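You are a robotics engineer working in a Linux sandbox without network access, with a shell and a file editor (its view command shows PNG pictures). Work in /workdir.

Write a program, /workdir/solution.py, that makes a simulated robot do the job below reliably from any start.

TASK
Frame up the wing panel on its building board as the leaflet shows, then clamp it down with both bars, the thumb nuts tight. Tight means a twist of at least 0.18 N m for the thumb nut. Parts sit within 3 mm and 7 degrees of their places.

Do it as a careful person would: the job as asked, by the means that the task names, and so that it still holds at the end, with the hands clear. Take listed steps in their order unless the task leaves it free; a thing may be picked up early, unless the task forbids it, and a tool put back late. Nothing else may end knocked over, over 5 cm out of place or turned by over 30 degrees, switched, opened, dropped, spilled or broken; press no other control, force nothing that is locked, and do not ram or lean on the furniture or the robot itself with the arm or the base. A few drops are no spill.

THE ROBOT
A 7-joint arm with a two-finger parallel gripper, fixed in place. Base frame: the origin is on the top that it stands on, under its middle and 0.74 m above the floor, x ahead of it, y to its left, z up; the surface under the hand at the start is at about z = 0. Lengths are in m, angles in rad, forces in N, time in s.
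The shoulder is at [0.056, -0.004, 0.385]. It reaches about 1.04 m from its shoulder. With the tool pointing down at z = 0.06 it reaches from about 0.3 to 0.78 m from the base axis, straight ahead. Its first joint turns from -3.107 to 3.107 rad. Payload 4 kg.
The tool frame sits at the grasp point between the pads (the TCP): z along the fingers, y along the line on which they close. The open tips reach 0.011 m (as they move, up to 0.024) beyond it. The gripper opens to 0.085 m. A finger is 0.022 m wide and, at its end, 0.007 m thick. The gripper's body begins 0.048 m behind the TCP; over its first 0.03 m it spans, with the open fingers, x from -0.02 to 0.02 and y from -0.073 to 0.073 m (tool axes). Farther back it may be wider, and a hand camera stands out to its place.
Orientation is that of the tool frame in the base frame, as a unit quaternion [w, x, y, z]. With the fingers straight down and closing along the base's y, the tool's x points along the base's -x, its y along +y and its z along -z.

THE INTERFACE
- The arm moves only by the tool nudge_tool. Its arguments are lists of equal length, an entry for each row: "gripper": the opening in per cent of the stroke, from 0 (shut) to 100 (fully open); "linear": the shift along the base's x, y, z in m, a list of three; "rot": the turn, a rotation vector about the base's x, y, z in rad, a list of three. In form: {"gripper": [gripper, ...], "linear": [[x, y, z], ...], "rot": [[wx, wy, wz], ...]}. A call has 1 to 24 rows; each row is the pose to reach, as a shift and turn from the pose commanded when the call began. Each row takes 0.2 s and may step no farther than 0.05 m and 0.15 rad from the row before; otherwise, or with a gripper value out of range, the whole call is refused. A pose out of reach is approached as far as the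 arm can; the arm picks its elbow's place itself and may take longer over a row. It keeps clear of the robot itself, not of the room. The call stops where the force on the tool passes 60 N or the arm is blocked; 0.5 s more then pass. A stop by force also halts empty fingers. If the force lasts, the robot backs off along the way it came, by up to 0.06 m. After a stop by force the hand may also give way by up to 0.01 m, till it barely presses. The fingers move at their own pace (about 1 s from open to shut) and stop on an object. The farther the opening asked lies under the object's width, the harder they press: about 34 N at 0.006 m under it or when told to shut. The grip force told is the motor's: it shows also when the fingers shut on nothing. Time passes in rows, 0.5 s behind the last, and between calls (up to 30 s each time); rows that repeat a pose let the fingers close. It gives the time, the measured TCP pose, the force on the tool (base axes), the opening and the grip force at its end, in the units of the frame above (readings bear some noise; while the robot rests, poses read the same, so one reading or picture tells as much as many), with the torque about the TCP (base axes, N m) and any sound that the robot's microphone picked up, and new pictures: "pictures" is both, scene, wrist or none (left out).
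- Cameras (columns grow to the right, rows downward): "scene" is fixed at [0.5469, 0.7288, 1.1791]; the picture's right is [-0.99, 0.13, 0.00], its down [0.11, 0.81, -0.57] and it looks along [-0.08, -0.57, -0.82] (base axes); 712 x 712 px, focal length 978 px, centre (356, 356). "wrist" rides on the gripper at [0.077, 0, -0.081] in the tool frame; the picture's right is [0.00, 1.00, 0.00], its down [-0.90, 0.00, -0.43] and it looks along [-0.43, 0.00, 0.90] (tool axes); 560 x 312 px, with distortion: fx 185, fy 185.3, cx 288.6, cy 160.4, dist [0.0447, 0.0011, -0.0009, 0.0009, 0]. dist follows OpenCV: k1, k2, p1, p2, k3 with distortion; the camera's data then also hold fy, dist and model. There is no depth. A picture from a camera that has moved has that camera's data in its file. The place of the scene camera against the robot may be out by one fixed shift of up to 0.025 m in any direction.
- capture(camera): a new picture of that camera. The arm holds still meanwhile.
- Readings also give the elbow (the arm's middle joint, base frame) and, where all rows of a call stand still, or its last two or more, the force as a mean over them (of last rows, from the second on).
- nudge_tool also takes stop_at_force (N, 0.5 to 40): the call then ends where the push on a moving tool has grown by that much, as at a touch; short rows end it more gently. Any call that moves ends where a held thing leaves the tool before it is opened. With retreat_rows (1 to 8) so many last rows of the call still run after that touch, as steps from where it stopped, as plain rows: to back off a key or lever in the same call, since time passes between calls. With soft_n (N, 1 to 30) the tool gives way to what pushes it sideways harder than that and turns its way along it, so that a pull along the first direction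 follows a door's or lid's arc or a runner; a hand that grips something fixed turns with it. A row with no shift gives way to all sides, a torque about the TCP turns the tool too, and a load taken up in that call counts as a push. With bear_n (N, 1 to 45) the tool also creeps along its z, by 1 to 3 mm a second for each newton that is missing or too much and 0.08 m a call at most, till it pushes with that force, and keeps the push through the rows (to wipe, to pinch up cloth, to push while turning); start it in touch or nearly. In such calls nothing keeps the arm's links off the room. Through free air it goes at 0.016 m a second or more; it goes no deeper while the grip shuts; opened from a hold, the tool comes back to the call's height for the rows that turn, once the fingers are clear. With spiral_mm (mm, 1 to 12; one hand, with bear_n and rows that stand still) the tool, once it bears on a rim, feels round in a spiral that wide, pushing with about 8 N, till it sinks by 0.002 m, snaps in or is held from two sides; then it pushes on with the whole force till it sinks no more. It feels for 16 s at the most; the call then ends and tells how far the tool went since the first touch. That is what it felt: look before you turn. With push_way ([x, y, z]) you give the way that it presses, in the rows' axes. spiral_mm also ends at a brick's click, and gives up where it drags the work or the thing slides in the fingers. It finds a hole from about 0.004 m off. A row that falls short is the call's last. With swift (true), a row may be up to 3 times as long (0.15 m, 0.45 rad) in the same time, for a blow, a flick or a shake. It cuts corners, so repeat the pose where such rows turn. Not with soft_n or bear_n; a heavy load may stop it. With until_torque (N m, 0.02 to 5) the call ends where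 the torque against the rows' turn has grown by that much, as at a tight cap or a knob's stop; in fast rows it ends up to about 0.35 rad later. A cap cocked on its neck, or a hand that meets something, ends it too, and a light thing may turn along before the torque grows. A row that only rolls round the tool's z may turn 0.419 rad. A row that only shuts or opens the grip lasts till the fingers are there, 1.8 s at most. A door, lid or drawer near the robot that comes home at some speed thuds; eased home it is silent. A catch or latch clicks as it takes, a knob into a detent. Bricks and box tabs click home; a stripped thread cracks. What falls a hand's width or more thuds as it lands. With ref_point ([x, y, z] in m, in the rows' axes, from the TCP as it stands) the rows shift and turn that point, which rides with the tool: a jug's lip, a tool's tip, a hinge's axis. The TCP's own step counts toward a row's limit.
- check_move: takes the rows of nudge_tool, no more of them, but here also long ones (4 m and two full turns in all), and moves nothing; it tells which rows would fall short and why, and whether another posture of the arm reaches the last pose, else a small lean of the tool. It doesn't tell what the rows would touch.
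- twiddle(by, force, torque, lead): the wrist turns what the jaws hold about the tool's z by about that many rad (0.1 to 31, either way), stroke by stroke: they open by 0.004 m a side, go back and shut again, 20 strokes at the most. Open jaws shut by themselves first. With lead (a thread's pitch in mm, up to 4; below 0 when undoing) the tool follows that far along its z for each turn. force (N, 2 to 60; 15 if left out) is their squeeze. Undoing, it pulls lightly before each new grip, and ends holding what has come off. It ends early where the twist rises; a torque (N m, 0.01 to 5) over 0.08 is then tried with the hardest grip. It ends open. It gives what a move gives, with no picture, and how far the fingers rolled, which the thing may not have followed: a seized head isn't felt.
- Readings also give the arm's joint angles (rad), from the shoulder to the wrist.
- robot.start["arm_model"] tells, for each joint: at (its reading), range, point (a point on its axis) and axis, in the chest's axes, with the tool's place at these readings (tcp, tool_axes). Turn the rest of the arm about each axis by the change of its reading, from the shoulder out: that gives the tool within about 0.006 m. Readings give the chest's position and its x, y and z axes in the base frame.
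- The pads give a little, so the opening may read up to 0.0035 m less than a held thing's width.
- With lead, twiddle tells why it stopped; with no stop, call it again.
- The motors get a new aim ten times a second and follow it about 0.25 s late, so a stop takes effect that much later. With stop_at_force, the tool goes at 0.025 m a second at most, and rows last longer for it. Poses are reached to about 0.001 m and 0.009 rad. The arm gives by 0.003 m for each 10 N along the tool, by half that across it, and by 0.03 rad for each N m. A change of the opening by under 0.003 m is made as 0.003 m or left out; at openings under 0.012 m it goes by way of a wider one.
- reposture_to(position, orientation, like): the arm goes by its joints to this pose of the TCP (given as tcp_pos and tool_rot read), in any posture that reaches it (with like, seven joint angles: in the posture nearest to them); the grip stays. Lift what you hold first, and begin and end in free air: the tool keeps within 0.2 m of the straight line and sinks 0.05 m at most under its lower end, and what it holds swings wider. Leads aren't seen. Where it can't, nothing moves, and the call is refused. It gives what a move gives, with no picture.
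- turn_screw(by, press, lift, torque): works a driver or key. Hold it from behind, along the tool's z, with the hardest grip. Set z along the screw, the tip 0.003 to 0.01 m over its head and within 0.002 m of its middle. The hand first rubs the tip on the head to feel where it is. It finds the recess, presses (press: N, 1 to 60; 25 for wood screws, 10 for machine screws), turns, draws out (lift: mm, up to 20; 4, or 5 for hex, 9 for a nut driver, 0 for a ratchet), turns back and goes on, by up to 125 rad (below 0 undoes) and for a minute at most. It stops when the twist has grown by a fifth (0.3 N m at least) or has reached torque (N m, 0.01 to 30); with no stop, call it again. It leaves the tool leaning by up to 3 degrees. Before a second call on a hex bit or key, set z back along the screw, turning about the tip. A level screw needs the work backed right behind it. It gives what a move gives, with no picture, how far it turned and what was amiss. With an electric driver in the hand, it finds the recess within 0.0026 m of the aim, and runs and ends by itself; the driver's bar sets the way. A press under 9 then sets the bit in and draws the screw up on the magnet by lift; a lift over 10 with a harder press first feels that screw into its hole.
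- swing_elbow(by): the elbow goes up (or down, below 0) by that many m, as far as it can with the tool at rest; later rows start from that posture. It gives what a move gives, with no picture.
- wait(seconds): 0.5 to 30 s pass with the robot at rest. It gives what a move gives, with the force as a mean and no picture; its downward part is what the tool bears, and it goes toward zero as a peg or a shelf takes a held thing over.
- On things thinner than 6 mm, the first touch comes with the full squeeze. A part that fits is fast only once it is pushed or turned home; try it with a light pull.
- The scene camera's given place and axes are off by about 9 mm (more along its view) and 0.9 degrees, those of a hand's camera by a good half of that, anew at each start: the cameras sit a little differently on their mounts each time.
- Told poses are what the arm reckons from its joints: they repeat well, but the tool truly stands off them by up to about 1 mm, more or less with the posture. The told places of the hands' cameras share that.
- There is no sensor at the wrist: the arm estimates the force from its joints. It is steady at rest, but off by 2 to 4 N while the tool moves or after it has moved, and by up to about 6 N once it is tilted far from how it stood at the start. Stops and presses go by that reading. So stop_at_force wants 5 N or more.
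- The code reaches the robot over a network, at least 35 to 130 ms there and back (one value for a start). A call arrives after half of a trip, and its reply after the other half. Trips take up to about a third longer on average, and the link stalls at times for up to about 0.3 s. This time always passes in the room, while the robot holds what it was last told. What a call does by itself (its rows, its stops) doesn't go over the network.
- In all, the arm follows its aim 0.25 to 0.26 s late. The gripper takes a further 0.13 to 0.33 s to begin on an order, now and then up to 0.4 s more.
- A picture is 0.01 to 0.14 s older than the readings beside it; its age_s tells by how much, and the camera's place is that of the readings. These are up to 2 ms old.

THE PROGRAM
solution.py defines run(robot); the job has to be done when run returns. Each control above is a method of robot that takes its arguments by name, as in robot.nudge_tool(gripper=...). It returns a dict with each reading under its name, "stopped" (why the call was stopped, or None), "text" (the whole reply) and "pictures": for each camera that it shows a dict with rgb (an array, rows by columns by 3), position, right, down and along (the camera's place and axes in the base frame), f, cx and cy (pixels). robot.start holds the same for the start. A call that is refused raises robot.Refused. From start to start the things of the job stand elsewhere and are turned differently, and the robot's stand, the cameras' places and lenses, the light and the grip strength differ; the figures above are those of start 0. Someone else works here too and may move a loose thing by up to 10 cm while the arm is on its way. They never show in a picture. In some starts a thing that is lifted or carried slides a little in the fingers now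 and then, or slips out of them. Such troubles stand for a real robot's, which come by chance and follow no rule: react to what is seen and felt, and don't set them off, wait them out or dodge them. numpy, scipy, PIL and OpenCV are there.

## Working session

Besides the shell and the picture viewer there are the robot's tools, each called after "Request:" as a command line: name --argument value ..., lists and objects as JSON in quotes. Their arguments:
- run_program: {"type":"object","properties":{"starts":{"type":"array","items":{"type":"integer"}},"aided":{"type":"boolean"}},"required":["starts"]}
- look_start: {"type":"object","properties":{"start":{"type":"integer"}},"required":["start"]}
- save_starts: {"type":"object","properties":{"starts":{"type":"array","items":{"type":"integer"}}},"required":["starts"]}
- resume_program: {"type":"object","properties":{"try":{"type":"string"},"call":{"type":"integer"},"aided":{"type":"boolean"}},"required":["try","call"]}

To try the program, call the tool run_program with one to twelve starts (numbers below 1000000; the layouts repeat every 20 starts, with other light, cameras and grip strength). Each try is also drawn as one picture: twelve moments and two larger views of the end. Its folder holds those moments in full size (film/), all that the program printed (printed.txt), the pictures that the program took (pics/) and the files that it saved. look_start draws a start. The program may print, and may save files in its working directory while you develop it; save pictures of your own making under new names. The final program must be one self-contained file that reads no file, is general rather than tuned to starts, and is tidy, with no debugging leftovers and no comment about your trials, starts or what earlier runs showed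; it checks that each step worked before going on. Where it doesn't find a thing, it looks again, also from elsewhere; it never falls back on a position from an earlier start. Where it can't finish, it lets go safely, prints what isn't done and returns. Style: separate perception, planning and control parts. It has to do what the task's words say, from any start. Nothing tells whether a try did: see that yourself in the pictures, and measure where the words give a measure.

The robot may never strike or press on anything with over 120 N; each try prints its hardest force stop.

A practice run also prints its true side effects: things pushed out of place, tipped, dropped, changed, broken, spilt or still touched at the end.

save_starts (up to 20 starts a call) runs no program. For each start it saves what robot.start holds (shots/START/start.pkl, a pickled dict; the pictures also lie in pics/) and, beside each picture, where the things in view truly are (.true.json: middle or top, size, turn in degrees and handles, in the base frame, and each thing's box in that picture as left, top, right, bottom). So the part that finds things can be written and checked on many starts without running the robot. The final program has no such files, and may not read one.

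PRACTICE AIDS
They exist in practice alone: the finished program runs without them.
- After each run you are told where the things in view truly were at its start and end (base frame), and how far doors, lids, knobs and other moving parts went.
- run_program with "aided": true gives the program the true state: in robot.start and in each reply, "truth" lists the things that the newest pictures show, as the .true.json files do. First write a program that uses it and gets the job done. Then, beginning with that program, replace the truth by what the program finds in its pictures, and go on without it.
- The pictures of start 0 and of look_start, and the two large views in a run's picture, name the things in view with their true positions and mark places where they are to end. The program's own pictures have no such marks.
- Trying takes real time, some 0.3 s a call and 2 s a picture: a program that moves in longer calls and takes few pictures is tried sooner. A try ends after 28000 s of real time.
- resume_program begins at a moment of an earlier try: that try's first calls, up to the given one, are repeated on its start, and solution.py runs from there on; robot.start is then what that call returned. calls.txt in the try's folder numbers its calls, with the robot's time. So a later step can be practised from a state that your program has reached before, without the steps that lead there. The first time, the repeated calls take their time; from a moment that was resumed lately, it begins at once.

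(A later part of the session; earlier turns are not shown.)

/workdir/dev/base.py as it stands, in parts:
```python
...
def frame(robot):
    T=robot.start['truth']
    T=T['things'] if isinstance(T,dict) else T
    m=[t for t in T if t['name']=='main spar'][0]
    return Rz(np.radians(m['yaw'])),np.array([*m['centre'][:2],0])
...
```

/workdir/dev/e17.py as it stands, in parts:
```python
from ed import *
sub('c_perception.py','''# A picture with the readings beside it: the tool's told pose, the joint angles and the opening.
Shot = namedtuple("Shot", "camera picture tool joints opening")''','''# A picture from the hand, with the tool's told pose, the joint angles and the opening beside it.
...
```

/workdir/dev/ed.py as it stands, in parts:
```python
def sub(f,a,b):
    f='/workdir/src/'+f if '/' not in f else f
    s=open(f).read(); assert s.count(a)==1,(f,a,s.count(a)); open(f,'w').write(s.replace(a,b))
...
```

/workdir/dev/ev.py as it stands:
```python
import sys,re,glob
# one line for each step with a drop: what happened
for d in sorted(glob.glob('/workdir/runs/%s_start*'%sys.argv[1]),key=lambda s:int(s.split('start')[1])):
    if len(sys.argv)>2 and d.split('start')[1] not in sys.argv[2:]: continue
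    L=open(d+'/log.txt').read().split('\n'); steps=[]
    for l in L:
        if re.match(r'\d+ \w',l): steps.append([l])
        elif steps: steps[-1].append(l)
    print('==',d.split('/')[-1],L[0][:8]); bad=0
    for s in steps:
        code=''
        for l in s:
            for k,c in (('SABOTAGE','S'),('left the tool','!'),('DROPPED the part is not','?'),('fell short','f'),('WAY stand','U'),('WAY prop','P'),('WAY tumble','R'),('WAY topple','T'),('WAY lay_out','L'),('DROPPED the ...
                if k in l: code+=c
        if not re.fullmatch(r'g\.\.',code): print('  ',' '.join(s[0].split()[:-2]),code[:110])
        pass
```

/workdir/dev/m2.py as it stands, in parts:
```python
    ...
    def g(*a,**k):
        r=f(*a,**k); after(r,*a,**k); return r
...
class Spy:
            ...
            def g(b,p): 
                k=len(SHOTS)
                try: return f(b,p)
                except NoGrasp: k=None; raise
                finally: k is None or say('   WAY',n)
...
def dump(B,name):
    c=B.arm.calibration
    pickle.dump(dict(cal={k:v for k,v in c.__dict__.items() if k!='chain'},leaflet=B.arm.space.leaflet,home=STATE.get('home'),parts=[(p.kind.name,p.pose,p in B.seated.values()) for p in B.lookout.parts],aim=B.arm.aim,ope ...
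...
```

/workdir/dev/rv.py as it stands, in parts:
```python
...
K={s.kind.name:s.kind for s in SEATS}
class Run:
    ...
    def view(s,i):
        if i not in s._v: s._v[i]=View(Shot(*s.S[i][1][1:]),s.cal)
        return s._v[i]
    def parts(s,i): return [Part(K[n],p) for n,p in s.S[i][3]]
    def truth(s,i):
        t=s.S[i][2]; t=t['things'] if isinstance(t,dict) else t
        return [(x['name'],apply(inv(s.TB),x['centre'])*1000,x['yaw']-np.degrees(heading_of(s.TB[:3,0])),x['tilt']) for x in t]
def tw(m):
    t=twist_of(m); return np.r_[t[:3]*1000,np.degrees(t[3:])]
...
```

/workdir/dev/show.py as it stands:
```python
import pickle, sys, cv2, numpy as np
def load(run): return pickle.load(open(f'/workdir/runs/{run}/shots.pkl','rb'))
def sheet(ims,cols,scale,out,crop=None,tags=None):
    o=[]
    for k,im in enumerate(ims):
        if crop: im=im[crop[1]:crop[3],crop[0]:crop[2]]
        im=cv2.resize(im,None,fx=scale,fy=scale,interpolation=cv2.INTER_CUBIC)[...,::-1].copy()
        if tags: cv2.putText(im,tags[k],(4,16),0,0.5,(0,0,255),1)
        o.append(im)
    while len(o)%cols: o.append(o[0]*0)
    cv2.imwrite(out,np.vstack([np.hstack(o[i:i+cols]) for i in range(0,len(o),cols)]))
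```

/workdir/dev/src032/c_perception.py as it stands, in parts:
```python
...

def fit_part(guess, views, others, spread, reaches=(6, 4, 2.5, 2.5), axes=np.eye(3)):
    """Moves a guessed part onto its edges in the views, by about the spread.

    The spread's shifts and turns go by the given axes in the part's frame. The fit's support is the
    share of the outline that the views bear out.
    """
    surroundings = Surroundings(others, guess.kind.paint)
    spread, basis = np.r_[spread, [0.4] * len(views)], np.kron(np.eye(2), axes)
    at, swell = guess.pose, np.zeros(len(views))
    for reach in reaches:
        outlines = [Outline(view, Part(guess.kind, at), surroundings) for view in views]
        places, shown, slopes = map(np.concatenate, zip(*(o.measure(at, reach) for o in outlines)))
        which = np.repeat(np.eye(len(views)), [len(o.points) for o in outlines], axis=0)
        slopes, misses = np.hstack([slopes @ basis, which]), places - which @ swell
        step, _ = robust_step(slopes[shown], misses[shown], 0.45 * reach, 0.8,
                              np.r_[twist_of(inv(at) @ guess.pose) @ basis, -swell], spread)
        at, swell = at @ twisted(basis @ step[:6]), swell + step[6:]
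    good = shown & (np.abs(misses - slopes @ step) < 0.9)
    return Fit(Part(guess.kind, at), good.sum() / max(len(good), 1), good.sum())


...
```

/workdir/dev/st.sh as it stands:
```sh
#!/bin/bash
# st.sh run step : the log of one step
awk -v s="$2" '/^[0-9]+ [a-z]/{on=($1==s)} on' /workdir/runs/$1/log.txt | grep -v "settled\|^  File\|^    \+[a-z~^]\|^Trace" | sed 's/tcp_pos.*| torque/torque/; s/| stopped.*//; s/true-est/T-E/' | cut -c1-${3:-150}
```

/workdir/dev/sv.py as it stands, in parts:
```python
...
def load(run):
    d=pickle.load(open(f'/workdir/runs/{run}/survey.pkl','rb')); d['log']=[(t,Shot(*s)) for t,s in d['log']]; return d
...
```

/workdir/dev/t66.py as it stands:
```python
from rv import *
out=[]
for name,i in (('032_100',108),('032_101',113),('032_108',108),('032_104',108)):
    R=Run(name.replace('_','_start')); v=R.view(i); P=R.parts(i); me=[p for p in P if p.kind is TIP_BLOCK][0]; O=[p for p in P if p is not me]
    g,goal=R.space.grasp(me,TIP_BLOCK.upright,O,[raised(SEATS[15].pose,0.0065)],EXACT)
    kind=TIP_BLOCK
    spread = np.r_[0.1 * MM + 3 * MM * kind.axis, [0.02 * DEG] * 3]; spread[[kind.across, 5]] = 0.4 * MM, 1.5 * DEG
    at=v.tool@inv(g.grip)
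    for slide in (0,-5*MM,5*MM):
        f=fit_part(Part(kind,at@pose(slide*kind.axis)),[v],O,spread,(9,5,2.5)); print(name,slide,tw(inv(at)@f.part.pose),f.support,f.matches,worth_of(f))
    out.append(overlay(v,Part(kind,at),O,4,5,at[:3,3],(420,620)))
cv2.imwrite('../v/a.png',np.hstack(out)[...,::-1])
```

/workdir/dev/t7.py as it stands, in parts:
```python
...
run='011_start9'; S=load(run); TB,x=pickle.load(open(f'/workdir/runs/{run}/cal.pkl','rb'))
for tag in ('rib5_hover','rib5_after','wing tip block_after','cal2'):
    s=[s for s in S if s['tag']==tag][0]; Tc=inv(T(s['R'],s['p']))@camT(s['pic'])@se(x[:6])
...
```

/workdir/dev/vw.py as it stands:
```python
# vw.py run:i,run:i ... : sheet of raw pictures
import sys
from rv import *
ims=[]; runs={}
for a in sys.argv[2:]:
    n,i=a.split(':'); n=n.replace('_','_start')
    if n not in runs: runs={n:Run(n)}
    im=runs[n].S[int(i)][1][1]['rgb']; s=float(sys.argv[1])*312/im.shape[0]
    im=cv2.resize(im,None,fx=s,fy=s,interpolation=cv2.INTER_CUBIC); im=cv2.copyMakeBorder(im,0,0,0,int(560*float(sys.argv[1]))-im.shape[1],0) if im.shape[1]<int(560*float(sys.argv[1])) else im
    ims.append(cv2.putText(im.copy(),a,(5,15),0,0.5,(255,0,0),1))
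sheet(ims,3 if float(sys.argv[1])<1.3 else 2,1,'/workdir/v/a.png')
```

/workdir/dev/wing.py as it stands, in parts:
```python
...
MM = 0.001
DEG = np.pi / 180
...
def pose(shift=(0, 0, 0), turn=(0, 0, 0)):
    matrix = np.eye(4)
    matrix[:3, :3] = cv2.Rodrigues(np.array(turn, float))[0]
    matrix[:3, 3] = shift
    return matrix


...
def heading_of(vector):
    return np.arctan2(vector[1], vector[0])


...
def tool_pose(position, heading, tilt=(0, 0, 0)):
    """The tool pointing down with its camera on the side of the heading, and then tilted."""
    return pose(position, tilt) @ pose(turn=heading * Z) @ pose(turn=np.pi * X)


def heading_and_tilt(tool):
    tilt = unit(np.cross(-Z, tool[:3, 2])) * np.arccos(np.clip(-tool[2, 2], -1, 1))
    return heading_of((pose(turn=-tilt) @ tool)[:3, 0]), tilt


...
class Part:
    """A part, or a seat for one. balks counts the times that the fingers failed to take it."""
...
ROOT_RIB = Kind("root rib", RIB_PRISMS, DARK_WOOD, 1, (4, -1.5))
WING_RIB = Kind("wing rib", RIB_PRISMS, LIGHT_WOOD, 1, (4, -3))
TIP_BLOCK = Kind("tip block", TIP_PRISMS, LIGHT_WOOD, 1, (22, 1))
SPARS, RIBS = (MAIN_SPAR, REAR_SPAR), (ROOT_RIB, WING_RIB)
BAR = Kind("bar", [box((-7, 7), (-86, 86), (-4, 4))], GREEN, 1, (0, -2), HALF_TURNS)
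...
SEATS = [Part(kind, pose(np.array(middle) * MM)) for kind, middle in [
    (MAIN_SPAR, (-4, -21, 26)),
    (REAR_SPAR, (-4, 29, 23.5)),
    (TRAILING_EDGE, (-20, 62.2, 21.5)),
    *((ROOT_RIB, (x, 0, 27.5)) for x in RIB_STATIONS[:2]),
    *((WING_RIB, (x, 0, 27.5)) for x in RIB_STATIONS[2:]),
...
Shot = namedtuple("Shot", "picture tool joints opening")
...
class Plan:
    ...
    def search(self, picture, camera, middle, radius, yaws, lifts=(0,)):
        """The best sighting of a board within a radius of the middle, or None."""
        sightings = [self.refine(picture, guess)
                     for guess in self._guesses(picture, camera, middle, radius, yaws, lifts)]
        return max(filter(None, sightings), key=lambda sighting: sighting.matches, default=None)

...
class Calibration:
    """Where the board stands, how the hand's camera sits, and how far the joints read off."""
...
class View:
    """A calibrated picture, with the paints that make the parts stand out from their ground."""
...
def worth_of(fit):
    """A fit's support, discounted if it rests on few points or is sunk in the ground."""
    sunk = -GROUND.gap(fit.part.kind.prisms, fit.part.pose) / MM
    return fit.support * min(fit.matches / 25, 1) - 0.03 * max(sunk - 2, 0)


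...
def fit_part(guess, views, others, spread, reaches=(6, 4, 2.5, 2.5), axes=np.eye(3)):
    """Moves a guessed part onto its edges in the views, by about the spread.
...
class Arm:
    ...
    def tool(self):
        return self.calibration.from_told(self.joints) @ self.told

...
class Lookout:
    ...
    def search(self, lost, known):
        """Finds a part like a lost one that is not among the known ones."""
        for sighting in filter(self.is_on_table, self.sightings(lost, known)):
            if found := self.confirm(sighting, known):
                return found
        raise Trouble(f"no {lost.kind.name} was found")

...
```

```bash
cd /workdir/dev; python ev.py 032; python t66.py
```

```text
== 032_start100 found 20
   15 tip block call 384 g..g.wg.wsg.wsg.wsD#
== 032_start101 found 20
   11 wing rib call 297 g..g..
   19 thumb nut call 525 g?sg...
    
== 032_start102 found 20
   15 tip block call 366 g..g..
    
== 032_start103 found 20
   19 thumb nut call 476 g....
    
== 032_start104 found 20
   15 tip block call 376 g..g..g..
   19 thumb nut call 525 g.!sg.mg..sD.D.sg.mRg.mRg.fRg.fRg.fRg.fRg.fRg.fRg.fRg.fRg.fRg.fRg...#
== 032_start105 found 20
   14 top stringer call 337 g.!sg.!sg..Ug..
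   19 thumb nut call 551 g?sg.wsg..
    
== 032_start106 found 20
   6 wing rib call 184 g..g...
    
== 032_start107 found 20
   3 root rib call 133 g..g..
   4 root rib call 173 g.!sg..
   15 tip block call 419 g.!g.!.sg.mRg.Rg.!!g.!!sg.wg..g..
   19 thumb nut call 670 g?sg?sg.mg.wg.!sg?g?g?sg..
    
== 032_start108 found 20
   15 tip block call 379 g..g..
    
== 032_start109 found 20
   8 wing rib call 232 g.!sg..
   18 thumb nut call 467 g.!sg..
   19 thumb nut call 540 g.fRg.fRg.fRsg.fRg.fRg.fRg.fRsg.fRsg..
    
== 032_start113 found 20
    
== 032_start117 found 20
   19 thumb nut call 479 g.....
    
032_100 0 [-0.08  0.77 -0.01  0.    0.    0.92] 0.5522388059701493 37 0.5522388059701493
032_100 -0.005 [-0.05  0.39 -0.01  0.    0.    0.85] 0.5454545454545454 36 0.5454545454545454
032_100 0.005 [ 0.12  9.72 -0.    0.   -0.    1.08] 0.6923076923076923 45 0.6923076923076923
032_101 0 [ 0.16 -0.62  0.01 -0.    0.   -0.74] 1.0 57 1.0
032_101 -0.005 [ 0.18 -0.68  0.   -0.    0.   -0.81] 1.0 57 1.0
032_101 0.005 [ 0.14 -0.56  0.01 -0.    0.   -0.68] 1.0 57 1.0
032_108 0 [-0.09  1.35 -0.    0.    0.    0.96] 0.9242424242424242 61 0.9242424242424242
032_108 -0.005 [-0.1   1.31 -0.    0.    0.    0.95] 0.9242424242424242 61 0.9242424242424242
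032_108 0.005 [-0.08  1.39  0.    0.    0.    0.97] 0.9242424242424242 61 0.9242424242424242
032_104 0 [ 0.08 -1.63  0.02 -0.    0.   -0.71] 1.0 61 1.0
032_104 -0.005 [ 0.09 -1.66  0.02 -0.    0.   -0.73] 1.0 61 1.0
032_104 0.005 [ 0.07 -1.59  0.03 -0.    0.   -0.7 ] 1.0 61 1.0
```

```bash
cd /workdir/dev; cat > t70.py <<'E'
import glob,re
for f in sorted(glob.glob('/workdir/runs/0[23]*/log.txt')):
    if int(f.split('/')[3][:3])<22: continue
    on=False; out=[]; 
    for l in open(f):
        m=re.match(r'(\d+) [a-z]',l)
        if m: on=m.group(1)=='15'
        if not on: continue
        if l.startswith('   misfit'): out.append('M'+re.search(r'\[[^\]]*\]',l).group(0))
        elif l.startswith('   shut'): out.append('s'+l.split()[1])
        elif l.startswith('   held'): out.append('h'+' '.join(re.search(r'\[([^\]]*)\]',l).group(1).split()[i] for i in (0,1,5)))
        elif 'DROPPED' in l: out.append('!'+l.split()[2][:4]+l.split()[3][:4])
        elif 'SABO' in l.upper(): out.append('SAB')
        elif 'WAY' in l: out.append(l.split()[1])
    if sum(o[0]=='M' for o in out)>1: print(f.split('/')[3],*out[:14])
E
python t70.py | cut -c1-330
```

```text
022_start12 s36.0 SAB !call1276 M[76.3 60.8 -8.4 8.0 0.5 8.1] s36.0 h0.4 -0.6 -0.5 M[-0.1 1.0 -0.3 -0.0 -0.0 -0.6]
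022_start16 s36.0 h-0.4 0.6 -0.7 M[-1.1 -3.4 5.3 -1.5 21.6 6.5] s0.0 !fingdid M[1.3 -5.7 4.1 0.3 17.9 10.1] !slipout s0.0 M[-6.2 -6.6 0.2 0.1 28.7 0.3] s36.0 h0.1 -0.7 -0.0 M[-0.6 0.9 1.6 0.0 0.0 0.1]
029_start21 s36.0 h0.2 -0.4 -0.4 M[2.3 -0.2 5.1 0.1 16.6 0.3] s36.4 h0.2 -0.4 -0.6 M[-0.1 0.5 -0.3 -0.0 -0.0 0.9]
029_start44 s35.9 h0.6 -0.3 -0.0 M[-0.1 0.0 5.3 -3.7 15.1 -2.2] s35.9 h0.3 -0.4 -0.2 M[1.7 0.6 4.9 0.2 18.5 -0.5] s36.5 h0.3 -0.2 -0.6 M[-0.1 0.0 -0.2 -0.0 0.0 0.2]
029_start45 s36.0 SAB !call495 M[112.3 171.1 -11.8 0.8 16.2 4.6] s36.4 h0.2 -0.4 -0.5 M[1.5 0.6 5.0 0.4 18.1 -0.3] s36.0 h0.2 0.3 -0.2 M[-0.1 0.5 -0.1 -0.0 -0.0 0.9]
029_start48 !partslip s0.0 M[72.5 168.8 -10.3 0.0 0.0 -0.4] s0.0 !fingdid M[52.0 172.3 -13.4 6.0 -0.8 -14.5] s0.0 !fingdid M[40.4 172.4 -14.3 2.3 -10.9 -18.9] s36.8 h-0.0 0.7 0.9 M[0.2 0.7 -0.2 0.0 0.0 0.2]
029_start49 s36.0 SAB !call454 M[73.1 170.2 -10.0 -0.0 0.0 39.9] s36.0 h0.2 -0.1 -0.2 M[0.2 0.9 -0.3 -0.0 -0.0 0.0]
029_start52 s35.9 SAB !partslip s0.0 M[82.3 178.9 -10.2 -0.0 -0.0 7.1] s35.9 h0.0 0.8 0.0 M[-0.4 0.8 -0.1 -0.0 -0.0 -0.8]
032_start100 s36.0 h0.1 10.0 1.0 M[3.7 -8.4 4.3 0.2 19.7 0.5] s0.0 !fingdid M[-5.6 -7.9 3.6 -0.9 28.4 4.3] s0.0 !fingdid M[-17.5 -8.9 5.5 -0.1 19.2 -0.0] s0.0 !fingdid M[-31.5 -11.0 6.4 -1.9 14.8 5.3] s0.0 !fingdid
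032_start102 s35.9 h0.2 0.5 0.2 M[0.9 -1.6 4.9 0.2 19.4 -1.8] s36.4 h0.0 0.3 0.2 M[0.2 1.1 -0.3 0.0 0.0 0.2]
032_start104 s35.9 h0.1 -0.9 -0.7 M[1.9 1.6 5.3 0.1 17.7 0.5] s36.4 h0.1 -0.4 -0.8 M[1.0 1.3 4.9 0.0 18.5 -0.2] s36.4 h0.4 0.4 -0.8 M[-0.2 0.2 -0.5 0.0 -0.0 -0.1]
032_start107 !partslip s0.0 M[65.3 167.1 -10.2 -0.0 -0.0 2.0] !partslip M[52.2 168.7 -8.0 -0.3 -71.2 0.2] !fingmet tumble M[52.1 168.9 -8.0 -0.3 -71.1 0.1] s9.9 tumble M[267.5 144.8 -21.9 -0.0 0.0 48.9] !partslip s0.0 !partslip
032_start108 s36.4 h-0.1 1.1 1.0 M[2.4 -1.4 5.0 0.1 16.6 -0.7] s36.0 h-0.1 0.8 1.0 M[0.0 0.2 -0.1 -0.0 0.0 0.2]
```

```bash
cd /workdir/dev; python vw.py 1.0 032_100:108 032_100:110 032_100:111 032_100:112 032_100:113 032_100:115
```

```text
(no output)
```

View /workdir/v/a.png

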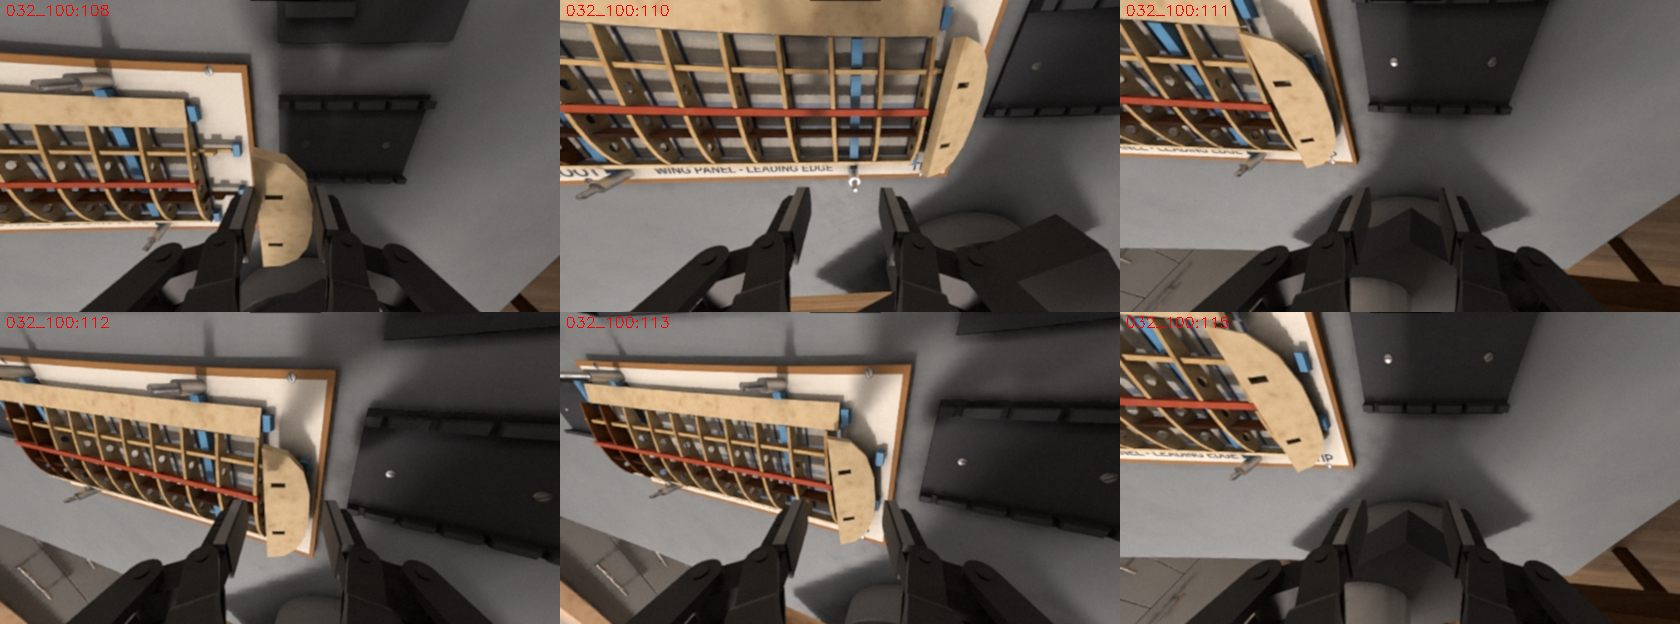

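```bash
cd /workdir/dev; cat t67.py; ls ../runs | tr '\n' ' ' | tail -c 1500
```

```text
import re,glob
rows=[]
for f in sorted(glob.glob('../runs/0[23]*/log.txt')):
    kind=None; L=open(f).read().split('\n')
    for j,l in enumerate(L):
        m=re.match(r'(\d+) ([a-z ]+?) call',l)
        if m: kind=m[2]
        m=re.match(r'\s+held #(\d+) \[(.*?)\] true-est \[(.*?)\] yaw (\S+) tilt (\S+)',l)
        if m: rows.append((f.split('/')[2],kind,int(m[1]),[float(x) for x in m[2].split()],[float(x) for x in m[3].split()],float(m[4]),float(m[5])))
print(len(rows))
for r in rows:
    if max(map(abs,r[3][:3]))>1.5 or 2<=r[6] or max(map(abs,r[4]))>1.6: print(*r)
import pickle; pickle.dump(rows,open('held.pkl','wb'))
7 011_start7 011_start8 011_start9 012_start0 012_start7 013_start0 013_start13 013_start15 013_start17 013_start18 013_start2 013_start8 013_start9 014_start0 014_start9 015_start0 015_start13 015_start2 015_start7 016_start0 016_start13 016_start2 016_start7 017_start13 018_start0 018_start1 018_start10 018_start14 018_start17 018_start18 018_start2 018_start3 018_start4 018_start9 019_start0 019_start1 019_start14 019_start17 019_start18 019_start2 019_start3 019_start9 020_start9 021_start9 022_start10 022_start11 022_start12 022_start13 022_start15 022_start16 022_start19 022_start4 022_start5 022_start6 022_start7 022_start8 023_start0 023_start1 023_start10 023_start11 023_start2 023_start3 024_start0 024_start1 024_start10 024_start2 024_start3 024_start4 024_start5 024_start7 025_start0 025_start2 025_start3 025_start5 026_start0 026_start3 026_start5 026_start6 027_start0 027_start1 027_start10 027_start4 027_start5 027_start6 028_start0 028_start1 028_start17 028_start2 028_start3 028_start4 028_start5 028_start6 028_start7 029_start1 029_start17 029_start2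 029_start20 029_start21 029_start3 029_start44 029_start45 029_start48 029_start49 029_start52 029_start7 030_start1 030_start20 030_start40 030_start41 030_start42 030_start43 030_start46 030_start47 030_start50 030_start53 030_start57 030_start7 031_start0 032_start100 032_start101 032_start102 032_start103 032_start104 032_start105 032_start106 032_start107 032_start108 032_start109 032_start113 032_start117 
```

```bash
cd /workdir/dev; cat > t71.py <<'E'
# dataset of held views
from rv import *
import glob,re
N={'tip block':'wing tip block'}
rows=[]
for f in sorted(glob.glob('../runs/0[23]*/log.txt')):
    name=f.split('/')[2]
    if int(name[:3])<22: continue
    try: R=Run(name)
    except Exception as e: print(name,repr(e)); continue
    kind=None; L=open(f).read().split('\n')
    for j,l in enumerate(L):
        m=re.match(r'(\d+) ([a-z ]+?) +call',l)
        if m: kind=K.get(m[2]); step=int(m[1])
        m=re.match(r'   grasp \[(.*?)\] \[(.*?)\]',l)
        if m: g=np.array(m[2].split(),float)
        m=re.match(r'\s+held #(\d+) \[(.*?)\]',l)
        if m and kind in (TIP_BLOCK,ROOT_RIB,WING_RIB,BAR):
            i=int(m[1])
            if i>=len(R.S): continue
            v=R.view(i); h,t=heading_and_tilt(v.tool); h=round(h/(np.pi/2))*np.pi/2
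            G=tool_pose(g[:3]/1000,h,np.round(t/DEG/2.5)*2.5*DEG*X)
            if kind is BAR: G[:2,3]=0
            at=v.tool@inv(G); P=R.parts(i); me=min((p for p in P if p.kind is kind and norm(p.middle-min(SEATS,key=lambda s:norm(s.middle-p.middle)).middle)>1e-6),key=lambda p:norm(p.middle-np.array(re.match(r'   grasp \[(.*?)\]',[x for x in L[:j] if x.startswith('   grasp')][-1])[1].split(),float)/1000),default=None)
            T=None
            if R.S[i][2]:
                c=[x for x in R.truth(i) if x[0]==N.get(kind.name,kind.name)]
                if c:
                    T=min(c,key=lambda x:norm(x[1]-at[:3,3]*1000)); T=np.r_[T[1]-at[:3,3]*1000,(T[2]-np.degrees(heading_of(at[:3,0]))+90)%180-90,T[3]]
                    if norm(T[:3])>25: T=None
            nxt=next((x for x in L[j:] if x.startswith('   misfit') or 'DROPPED' in x),'')
            ok=nxt.startswith('   misfit') and float(nxt.split()[1])<3
            rows.append(dict(name=name,i=i,step=step,kind=kind.name,at=at,G=G,shot=R.S[i][1][1:],cal={k:v for k,v in R.cal.__dict__.items()},O=[(p.kind.name,p.pose) for p in P if p is not me],T=T,ok=ok,corr=np.array(m[2].split(),float)))
            R._v={}
pickle.dump(rows,open('/tmp/held2.pkl','wb')); print(len(rows))
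E
time python t71.py; ls -la /tmp/held2.pkl
cat > t72.py <<'E'
from rv import *
rows=pickle.load(open('/tmp/held2.pkl','rb')); res=[]
for r in rows:
    kind=K[r['kind']]; cal=Calibration(None,None); cal.__dict__.update(r['cal']); v=View(Shot(*r['shot']),cal); O=[Part(K[n],p) for n,p in r['O']]; at=r['at']
    spread = np.r_[0.1 * MM + 3 * MM * kind.axis, [0.02 * DEG] * 3]
    if kind is TIP_BLOCK: spread[[kind.across, 5]] = 0.4 * MM, 1.5 * DEG
    fits=[fit_part(Part(kind,at@pose(s*kind.axis)),[v],O,spread,(9,5,2.5)) for s in (0,-5*MM,5*MM)]
    fit = max(fits, key=lambda fit: worth_of(fit) + 0.03 * (fit is fits[0]))
    res.append((r['name'][:3]+'_'+r['name'][9:],r['i'],r['step'],r['kind'],fit.support,fit.matches,tw(inv(at)@fit.part.pose)[1],r['T'],r['ok']))
pickle.dump(res,open('/tmp/held3.pkl','wb'))
for k in ('tip block','root rib','wing rib','bar'):
    s=np.array([x[4] for x in res if x[3]==k]); print(k,len(s),np.percentile(s,[0,2,5,10,25,50]),'ok',np.mean([x[8] for x in res if x[3]==k]))
for x in res:
    if x[4]<0.72 and x[3]=='tip block' or x[4]<0.6 or abs(x[6])>2.5 or x[7] is not None and (abs(x[7][1]-x[6])>1.6 or x[7][4]>2 or abs(x[7][2])>2): print(*x[:4],'%.2f %d corr %.1f'%x[4:7],'T',x[7],x[8])
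E
time python t72.py
```

```text
396
-rw-r--r-- 1 agent agent 208393807 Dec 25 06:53 /tmp/held2.pkl
tip block 38 [0.69 0.74 0.77 0.89 0.95 0.98] ok 0.6842105263157895
root rib 64 [0.62 0.75 0.83 0.87 0.99 1.  ] ok 0.875
wing rib 231 [0.55 0.73 0.81 0.9  0.96 1.  ] ok 0.9177489177489178
bar 63 [0.01 0.85 0.87 0.89 0.91 0.95] ok 0.7619047619047619
022_12 67 3 root rib 1.00 23 corr -1.2 T [ 0.19 -0.37  2.31 -0.24  1.  ] False
022_16 98 10 wing rib 1.00 16 corr -3.6 T [-0.37 -0.95  0.13  0.06  1.  ] True
022_16 103 11 wing rib 0.94 17 corr 1.1 T [-0.78  0.4  -2.81 -0.21  1.  ] True
022_16 248 16 bar 0.92 54 corr -3.5 T None False
022_7 216 17 bar 1.00 62 corr -2.8 T None True
024_5 34 0 bar 0.01 1 corr 1.3 T None False
029_20 88 11 wing rib 0.82 18 corr 5.0 T [-0.23  1.7  -0.04  0.41  0.  ] True
029_21 120 15 tip block 1.00 57 corr -0.3 T [-0.24  0.38  0.28 -0.57  3.  ] True
029_45 122 11 wing rib 0.77 17 corr 5.0 T [ 0.94  1.64 -0.2  -0.41  0.  ] False
029_45 132 12 wing rib 1.00 22 corr 4.9 T [0.38 1.09 0.31 0.1  0.  ] True
029_45 159 15 tip block 0.91 48 corr -0.5 T [ 0.15  0.95  0.8  -0.9   3.  ] False
029_48 156 15 tip block 0.94 67 corr 1.0 T [ 0.2  -0.02 -0.33  0.39  3.  ] True
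029_49 98 11 wing rib 0.55 12 corr 0.8 T [-0.24  1.28 -0.15  0.32  0.  ] True
029_52 108 11 wing rib 0.96 22 corr 4.0 T [ 0.4   1.96  0.25 -0.03  0.  ] False
030_20 93 12 wing rib 0.82 18 corr 4.7 T [-0.41 -0.14 -0.48 -0.08  0.  ] True
030_41 129 7 wing rib 0.68 15 corr 5.1 T [-0.22  1.2  -0.23 -0.2   1.  ] False
030_41 169 12 wing rib 0.95 20 corr -1.1 T [-0.21  0.61 -0.06  0.08  1.  ] False
032_100 46 3 root rib 0.95 21 corr 5.5 T None True
032_100 108 15 tip block 0.69 45 corr 9.8 T None False
032_101 86 11 wing rib 1.00 20 corr 5.2 T None False
032_102 123 17 bar 0.94 60 corr 3.8 T None True
032_103 118 17 bar 0.95 63 corr -3.4 T None True
032_106 123 17 bar 0.93 56 corr 3.5 T None True
032_107 178 17 bar 0.91 59 corr -3.5 T None True
032_108 123 17 bar 0.95 59 corr -2.8 T None True
real	0m16.634s
user	0m5.919s
sys	0m3.006s

real	0m13.410s
user	0m13.126s
sys	0m0.288s
```

```bash
cd /workdir/dev; cat > t73.py <<'E'
from rv import *
rows=pickle.load(open('/tmp/held2.pkl','rb')); res=[]
for r in rows:
    kind=K[r['kind']]
    if kind not in RIBS or r['T'] is None: continue
    cal=Calibration(None,None); cal.__dict__.update(r['cal']); v=View(Shot(*r['shot']),cal); O=[Part(K[n],p) for n,p in r['O']]; at=r['at']
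    spread = np.r_[0.1 * MM + 3 * MM * kind.axis, [0.02 * DEG] * 3]
    o=[]
    for s in (-10,-7.5,-5,-2.5,0,2.5,5,7.5,10):
        f=fit_part(Part(kind,at@pose(s*MM*kind.axis)),[v],O,spread,(9,5,2.5)); o.append((tw(inv(at)@f.part.pose)[1],f.support,f.matches))
    res.append((r['name'][:3]+'_'+r['name'][9:],r['i'],r['step'],r['T'][1],np.array(o)))
pickle.dump(res,open('/tmp/held4.pkl','wb'))
E
python t73.py; cat > t74.py <<'E'
import pickle,numpy as np
np.set_printoptions(precision=2,suppress=True,linewidth=200)
res=pickle.load(open('/tmp/held4.pkl','rb')); print(len(res))
T=np.array([r[3] for r in res]); print('raw',T.mean(),T.std(),np.percentile(abs(T),[50,90,99]))
for name,k0 in (('true0',4),('slid5',2),('slid-5',6),('slid2.5',3),('slid-2.5',5)):
  for pen in (0.03,0.1,0.2,0.3,9):
    E=[]
    for r in res:
        o=r[4][[k0,k0-2,k0+2]]; w=o[:,1]*np.minimum(o[:,2]/25,1)+[pen,0,0]; E.append(o[w.argmax(),0]-r[3])
    E=np.array(E); print(name,pen,'mean %.2f'%E.mean(),np.percentile(abs(E),[50,90,97]),'>1.5: %.3f'%(abs(E)>1.5).mean())
for r in res:
    if (r[0],r[1]) in (('029_20',88),('029_45',122),('029_45',132),('030_20',93),('030_41',129),('029_52',108),('022_16',98)): print(r[:4]); print(r[4].T)
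E
python t74.py
```

```text
172
raw 0.6237179176738129 0.8021201750624117 [0.72 1.73 2.16]
true0 0.03 mean -0.17 [0.47 1.   2.6 ] >1.5: 0.047
true0 0.1 mean -0.31 [0.46 0.94 1.36] >1.5: 0.017
true0 0.2 mean -0.32 [0.46 0.94 1.36] >1.5: 0.017
true0 0.3 mean -0.32 [0.46 0.94 1.36] >1.5: 0.017
true0 9 mean -0.32 [0.46 0.94 1.36] >1.5: 0.017
slid5 0.03 mean -0.55 [0.52 1.02 1.68] >1.5: 0.041
slid5 0.1 mean -0.55 [0.52 1.09 3.3 ] >1.5: 0.047
slid5 0.2 mean -0.85 [0.55 2.56 5.12] >1.5: 0.110
slid5 0.3 mean -1.08 [0.57 4.7  6.23] >1.5: 0.151
slid5 9 mean -1.34 [0.59 5.23 6.46] >1.5: 0.198
slid-5 0.03 mean 0.20 [0.46 1.29 4.74] >1.5: 0.081
slid-5 0.1 mean 0.60 [0.48 3.74 4.99] >1.5: 0.203
slid-5 0.2 mean 1.86 [1.04 4.98 5.56] >1.5: 0.471
slid-5 0.3 mean 2.69 [3.47 5.12 5.56] >1.5: 0.651
slid-5 9 mean 3.00 [3.64 5.24 5.58] >1.5: 0.709
slid2.5 0.03 mean -0.47 [0.5  1.   1.44] >1.5: 0.029
slid2.5 0.1 mean -0.50 [0.5  1.04 2.76] >1.5: 0.047
slid2.5 0.2 mean -0.48 [0.5  1.04 2.23] >1.5: 0.052
slid2.5 0.3 mean -0.48 [0.5  1.04 2.23] >1.5: 0.052
slid2.5 9 mean -0.48 [0.5  1.04 2.23] >1.5: 0.052
slid-2.5 0.03 mean -0.16 [0.47 0.98 2.13] >1.5: 0.035
slid-2.5 0.1 mean -0.07 [0.47 1.04 2.62] >1.5: 0.035
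slid-2.5 0.2 mean 0.14 [0.49 1.68 3.14] >1.5: 0.116
slid-2.5 0.3 mean 0.37 [0.54 2.54 3.24] >1.5: 0.186
slid-2.5 9 mean 0.55 [0.58 2.61 3.24] >1.5: 0.250
('022_16', 98, 10, np.float64(-0.9512961964439262))
[[-8.01 -5.52 -3.64 -1.63  0.41  2.77  2.8   7.83 10.23]
 [ 0.82  0.88  1.    1.    0.94  0.89  0.89  0.71  0.7 ]
 [14.   15.   16.   16.   15.   16.   16.   15.   16.  ]]
('029_20', 88, 11, np.float64(1.695060949846038))
[[ 1.36  1.41  1.45  1.49  1.52  2.65  5.04  7.64 10.15]
 [ 0.75  0.75  0.75  0.75  0.75  0.71  0.82  0.71  0.67]
 [18.   18.   18.   18.   18.   17.   18.   17.   16.  ]]
('029_45', 122, 11, np.float64(1.6432681241411782))
[[-10.02  -6.48  -4.67  -2.35   0.     2.5    4.98   7.49   9.99]
 [  0.5    0.59   0.64   0.67   0.67   0.7    0.77   0.68   0.68]
 [ 10.    13.    14.    16.    16.    14.    17.    15.    15.  ]]
('029_45', 132, 12, np.float64(1.089166031134182))
[[-9.97 -6.43 -4.98 -2.62 -0.37  2.39  4.88  7.39  9.88]
 [ 0.78  1.    0.79  0.91  1.    1.    1.    0.95  0.95]
 [18.   20.   19.   20.   20.   18.   22.   21.   21.  ]]
('029_52', 108, 11, np.float64(1.957159893845816))
[[-10.51   1.1    1.15   1.19   1.24   1.28   3.97   6.49   8.81]
 [  0.65   0.95   0.95   0.95   0.95   0.95   0.96   0.91   0.92]
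 [ 15.    21.    21.    21.    21.    21.    22.    20.    22.  ]]
('030_20', 93, 12, np.float64(-0.13707057022269886))
[[-0.31 -6.92 -0.22 -0.18 -0.14  3.2   4.75  7.3  10.09]
 [ 0.77  0.67  0.77  0.77  0.77  0.71  0.82  0.79  0.74]
 [17.   14.   17.   17.   17.   15.   18.   19.   17.  ]]
('030_41', 129, 7, np.float64(1.2030533304518372))
[[-10.46  -7.96  -0.41  -0.36  -0.32   5.1    5.06   7.44  10.05]
 [  0.81   0.82   0.64   0.64   0.64   0.67   0.68   0.71   0.73]
 [ 13.    14.    14.    14.    14.    16.    15.    17.    16.  ]]
```

```bash
cd /workdir/dev; cat > e18.py <<'E'
from ed import *
sub('c_perception.py','''def fit_part(guess, views, others, spread, reaches=(6, 4, 2.5, 2.5), axes=np.eye(3)):
    """Moves a guessed part onto its edges in the views, by about the spread.

    The spread's shifts and turns go by the given axes in the part's frame. The fit's support is the
    share of the outline that the views bear out.
    """''','''def fit_part(guess, views, others, spread, reaches=(6, 4, 2.5, 2.5), axes=np.eye(3), slide=0.0):
    """Moves a guessed part onto its edges in the views, by about the spread.

    The spread's shifts and turns go by the given axes in the part's frame. The search may begin at
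    some slide along the part. The fit's support is the share of the outline that the views bear out.
    """''')
sub('c_perception.py','''at, swell = guess.pose, np.zeros(len(views))''','''at, swell = guess.pose @ pose(slide * guess.kind.axis), np.zeros(len(views))''')
E
python e18.py; bash build.sh; cat > t73.py <<'E'
from rv import *
rows=pickle.load(open('/tmp/held2.pkl','rb')); res=[]
for r in rows:
    kind=K[r['kind']]
    if kind not in RIBS or r['T'] is None: continue
    cal=Calibration(None,None); cal.__dict__.update(r['cal']); v=View(Shot(*r['shot']),cal); O=[Part(K[n],p) for n,p in r['O']]; at=r['at']
    spread = np.r_[0.1 * MM + 3 * MM * kind.axis, [0.02 * DEG] * 3]
    o=[]
    for s in (-5,-2.5,0,2.5,5):
        q=[]
        for d in (0,-5,5):
            f=fit_part(Part(kind,at@pose(s*MM*kind.axis)),[v],O,spread,(9,5,2.5),slide=d*MM); q.append((tw(inv(at)@f.part.pose)[1],f.support,f.matches))
        o.append(q)
    res.append((r['name'][:3]+'_'+r['name'][9:],r['i'],r['step'],r['T'][1],np.array(o)))
pickle.dump(res,open('/tmp/held4.pkl','wb'))
E
python t73.py; cat > t74.py <<'E'
import pickle,numpy as np
np.set_printoptions(precision=2,suppress=True,linewidth=200)
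res=pickle.load(open('/tmp/held4.pkl','rb')); print(len(res))
for name,k0 in (('true0',2),('slid5',0),('slid-5',4),('slid2.5',1),('slid-2.5',3)):
  for pen in (0.0001,0.03,0.07):
    E=[]
    for r in res:
        o=r[4][k0]; w=o[:,1]*np.minimum(o[:,2]/25,1)+[pen,0,0]; E.append(o[w.argmax(),0]-r[3])
    E=np.array(E); print(name,pen,'mean %.2f'%E.mean(),np.percentile(abs(E),[50,90,97]),'>1.5: %.3f'%(abs(E)>1.5).mean())
E
python t74.py
```

```text
172
true0 0.0001 mean -0.28 [0.45 0.88 1.16] >1.5: 0.012
true0 0.03 mean -0.29 [0.45 0.88 1.16] >1.5: 0.006
true0 0.07 mean -0.29 [0.46 0.88 1.16] >1.5: 0.006
slid5 0.0001 mean -0.67 [0.52 1.16 4.75] >1.5: 0.070
slid5 0.03 mean -0.70 [0.53 1.25 4.76] >1.5: 0.076
slid5 0.07 mean -0.70 [0.52 1.25 4.78] >1.5: 0.076
slid-5 0.0001 mean 0.18 [0.44 1.33 4.12] >1.5: 0.093
slid-5 0.03 mean 0.20 [0.44 1.38 4.13] >1.5: 0.099
slid-5 0.07 mean 0.55 [0.45 3.63 5.06] >1.5: 0.180
slid2.5 0.0001 mean -0.39 [0.49 0.99 1.4 ] >1.5: 0.023
slid2.5 0.03 mean -0.39 [0.49 0.99 1.4 ] >1.5: 0.023
slid2.5 0.07 mean -0.42 [0.49 1.   1.55] >1.5: 0.035
slid-2.5 0.0001 mean -0.06 [0.45 1.02 2.7 ] >1.5: 0.047
slid-2.5 0.03 mean -0.11 [0.45 0.98 1.64] >1.5: 0.035
slid-2.5 0.07 mean -0.07 [0.46 1.02 2.62] >1.5: 0.047
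```

```bash
cd /workdir/dev; ./st.sh 032_start104 19 150 | head -90
```

```text
19 thumb nut call 525 t 916.4
   grasp [325.9 182.3 11.8] [-0.0 -0.0 21.7 73.3 -0.0 0.0 36.5 0.0]
   fit pick #137 0.61 23 [-0.6 -2.0 0.0 0.0 -0.0 -0.1] 
   touch [0.3 -0.0 0.0] [0.6 2.1 0.4]  call 529
   shut 25.5
   ! nudge_tool stopped in row 5: the held thing left the tool; the commanded pose is now the measured one 
   DROPPED the part slipped out of the fingers call 531
   shut 0.0
   fit locate #140 0.00 0 [313.8 176.2 79.5 0.0 -0.0 -1.9] stance 0 
   fit locate #146 0.72 58 [299.4 197.1 11.0 8.6 24.5 13.7] stance 0 
   SEARCH [299.4 197.1 11.0 8.6 24.5 13.7]
   misfit 234.0 x [201.4 112.1 -40.5 8.6 24.5 13.7] | seat 
   grasp [299.4 197.1 11.0] [-0.0 0.0 21.7 -1.0 5.5 25.3 36.5 0.0]
   fit pick #147 0.55 21 [1.2 -0.3 -0.1 -0.0 0.0 -0.1] 
   touch [1.0 -0.5 1.9] [-2.1 -1.1 6.3]  call 555
   DROPPED the fingers met something on the way call 555
   fit locate #150 0.82 93 [299.3 197.4 10.0 6.3 23.8 16.4] stance 0 
   misfit 234.3 x [201.3 112.4 -41.5 6.3 23.8 16.4] | seat 
   grasp [299.3 197.4 10.0] [-0.0 0.0 21.7 1.6 2.7 24.4 36.5 0.0]
   fit pick #151 0.63 24 [-0.1 -0.1 -0.0 -0.0 -0.0 -0.1] 
   touch [0.4 -0.3 1.6] [-1.1 1.1 4.5]  call 567
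   shut 26.0
   held #152 [5.6 -2.0 -0.0 -0.0 -0.0 -0.0] 
   touch [-0.9 0.5 1.7] [-1.2 2.2 5.6]  call 574
   ! twiddle it turns too hard, or the strokes slip, at about 0.16 N m torque: [-0.07, 0.09, -0.11] | width: 0.0125 | fingers rolled: 7.156 | strokes:
   DROPPED the fingers have lost the nut call 581
   fit locate #155 0.25 14 [96.2 88.9 57.9 -0.4 180.0 -0.0] stance 2 
   fit locate #161 0.91 69 [50.4 125.8 4.2 -14.7 -9.8 67.1] stance 0 
   SEARCH [50.4 125.8 4.2 -14.7 -9.8 67.1]
   misfit 78.5 x [-47.6 40.8 -47.3 -14.7 -9.8 67.1] | seat 
   CLEARING [440.0 180.0] 4
   CLEARING [440.0 180.0] 4
   DRAG balks 0 (array([55.3, 137.6, 32.9]), array([38.8, -16.0])) (array([55.3, 137.6, 32.9]), array([-6.9, -16.6]))
   touch [-0.0 0.3 5.5] [-1.2 -0.2 0.9] stop call 602
   shut 0.0
   WAY drag
   fit locate #164 0.89 71 [86.9 111.1 4.0 -13.9 -9.5 66.4] stance 0 
   misfit 55.3 x [-11.1 26.1 -47.5 -13.9 -9.5 66.4] | seat 
   CLEARING [440.0 180.0] 4
   CLEARING [440.0 180.0] 4
   DRAG balks 1 (array([91.9, 122.8, 32.8]), array([-27.6, 11.8])) (array([73.6, 116.8, 28.7]), array([4.7, 11.0]))
   touch [0.5 -0.3 8.7] [0.0 0.5 3.8] stop call 612
   shut 0.0
   WAY drag
   fit locate #167 0.85 79 [71.2 116.8 6.6 97.0 -151.6 0.0] stance 2 
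   fit locate #173 0.86 59 [70.9 116.7 6.6 73.1 -164.5 0.0] stance 2 
   SEARCH [70.9 116.7 6.6 73.1 -164.5 0.0]
   misfit 77.1 x [-27.1 31.7 -44.9 73.1 -164.5 0.0] | seat 
   CLEARING [440.0 180.0] 4
   CLEARING [440.0 180.0] 4
   grasp [70.9 116.7 6.6] [0.0 -0.0 -16.2 107.9 -0.0 0.0 36.5 24.0]
   fit pick #174 0.86 24 [1.0 -2.5 -0.0 0.0 -0.0 0.1] 
   touch [-0.4 0.8 11.6] [-0.5 1.7 1.6] stop call 639
   DROPPED the fingers met something on the way call 639
   WAY tumble
   fit locate #177 0.93 92 [71.2 116.5 6.6 70.4 -165.7 0.0] stance 2 
   misfit 77.1 x [-26.8 31.5 -44.9 70.4 -165.7 0.0] | seat 
   CLEARING [440.0 180.0] 4
   CLEARING [440.0 180.0] 4
   grasp [71.2 116.5 6.6] [0.0 -0.0 -16.2 106.0 -0.0 0.0 36.5 24.0]
   fit pick #178 0.86 24 [0.7 -1.8 -0.0 0.0 -0.0 0.1] 
   touch [-0.1 -0.2 11.8] [-0.8 1.5 3.0] stop call 650
   DROPPED the fingers met something on the way call 650
   WAY tumble
   fit locate #181 0.90 90 [71.1 116.4 6.7 68.1 -166.6 0.0] stance 2 
   misfit 77.1 x [-26.9 31.4 -44.8 68.1 -166.6 0.0] | seat 
   CLEARING [440.0 180.0] 4
   CLEARING [440.0 180.0] 4
   grasp [71.1 116.4 6.7] [0.0 -0.0 -16.2 104.4 -0.0 0.0 36.5 0.0]
   fit pick #182 0.75 21 [0.1 -0.2 0.0 0.0 0.0 0.0] 
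   touch [0.0 -0.1 -0.3] [-0.2 -0.8 -0.9]  call 664
   shut 23.9
   DROPPED the arm fell short of its aim call 669
   WAY tumble
   fit locate #185 0.88 106 [468.3 127.1 6.5 -57.8 170.5 0.0] stance 2 
   misfit 375.4 x [370.3 42.1 -45.0 -57.8 170.5 0.0] | seat 
   CLEARING [440.0 180.0] 4
   CLEARING [440.0 180.0] 4
   grasp [468.3 127.1 6.5] [0.0 -0.0 -16.2 82.5 0.0 -0.0 36.5 0.0]
   fit pick #186 0.76 29 [0.7 -0.6 0.0 -0.0 -0.0 -0.1] 
   touch [0.7 -0.1 0.2] [0.7 1.7 1.5]  call 683
   shut 23.9
   DROPPED the arm fell short of its aim call 690
   WAY tumble
   fit locate #189 0.90 96 [467.2 130.1 6.5 -158.2 -85.9 -0.0] stance 2 
   misfit 374.7 x [369.2 45.1 -45.0 -158.2 -85.9 -0.0] | seat 
   CLEARING [440.0 180.0] 4
   CLEARING [440.0 180.0] 4
   grasp [467.2 130.1 6.5] [-0.0 -0.0 -16.2 12.0 0.0 -0.0 36.5 0.0]
   fit pick #190 0.76 29 [-0.3 -0.5 0.1 -0.0 0.0 -0.1] 
```

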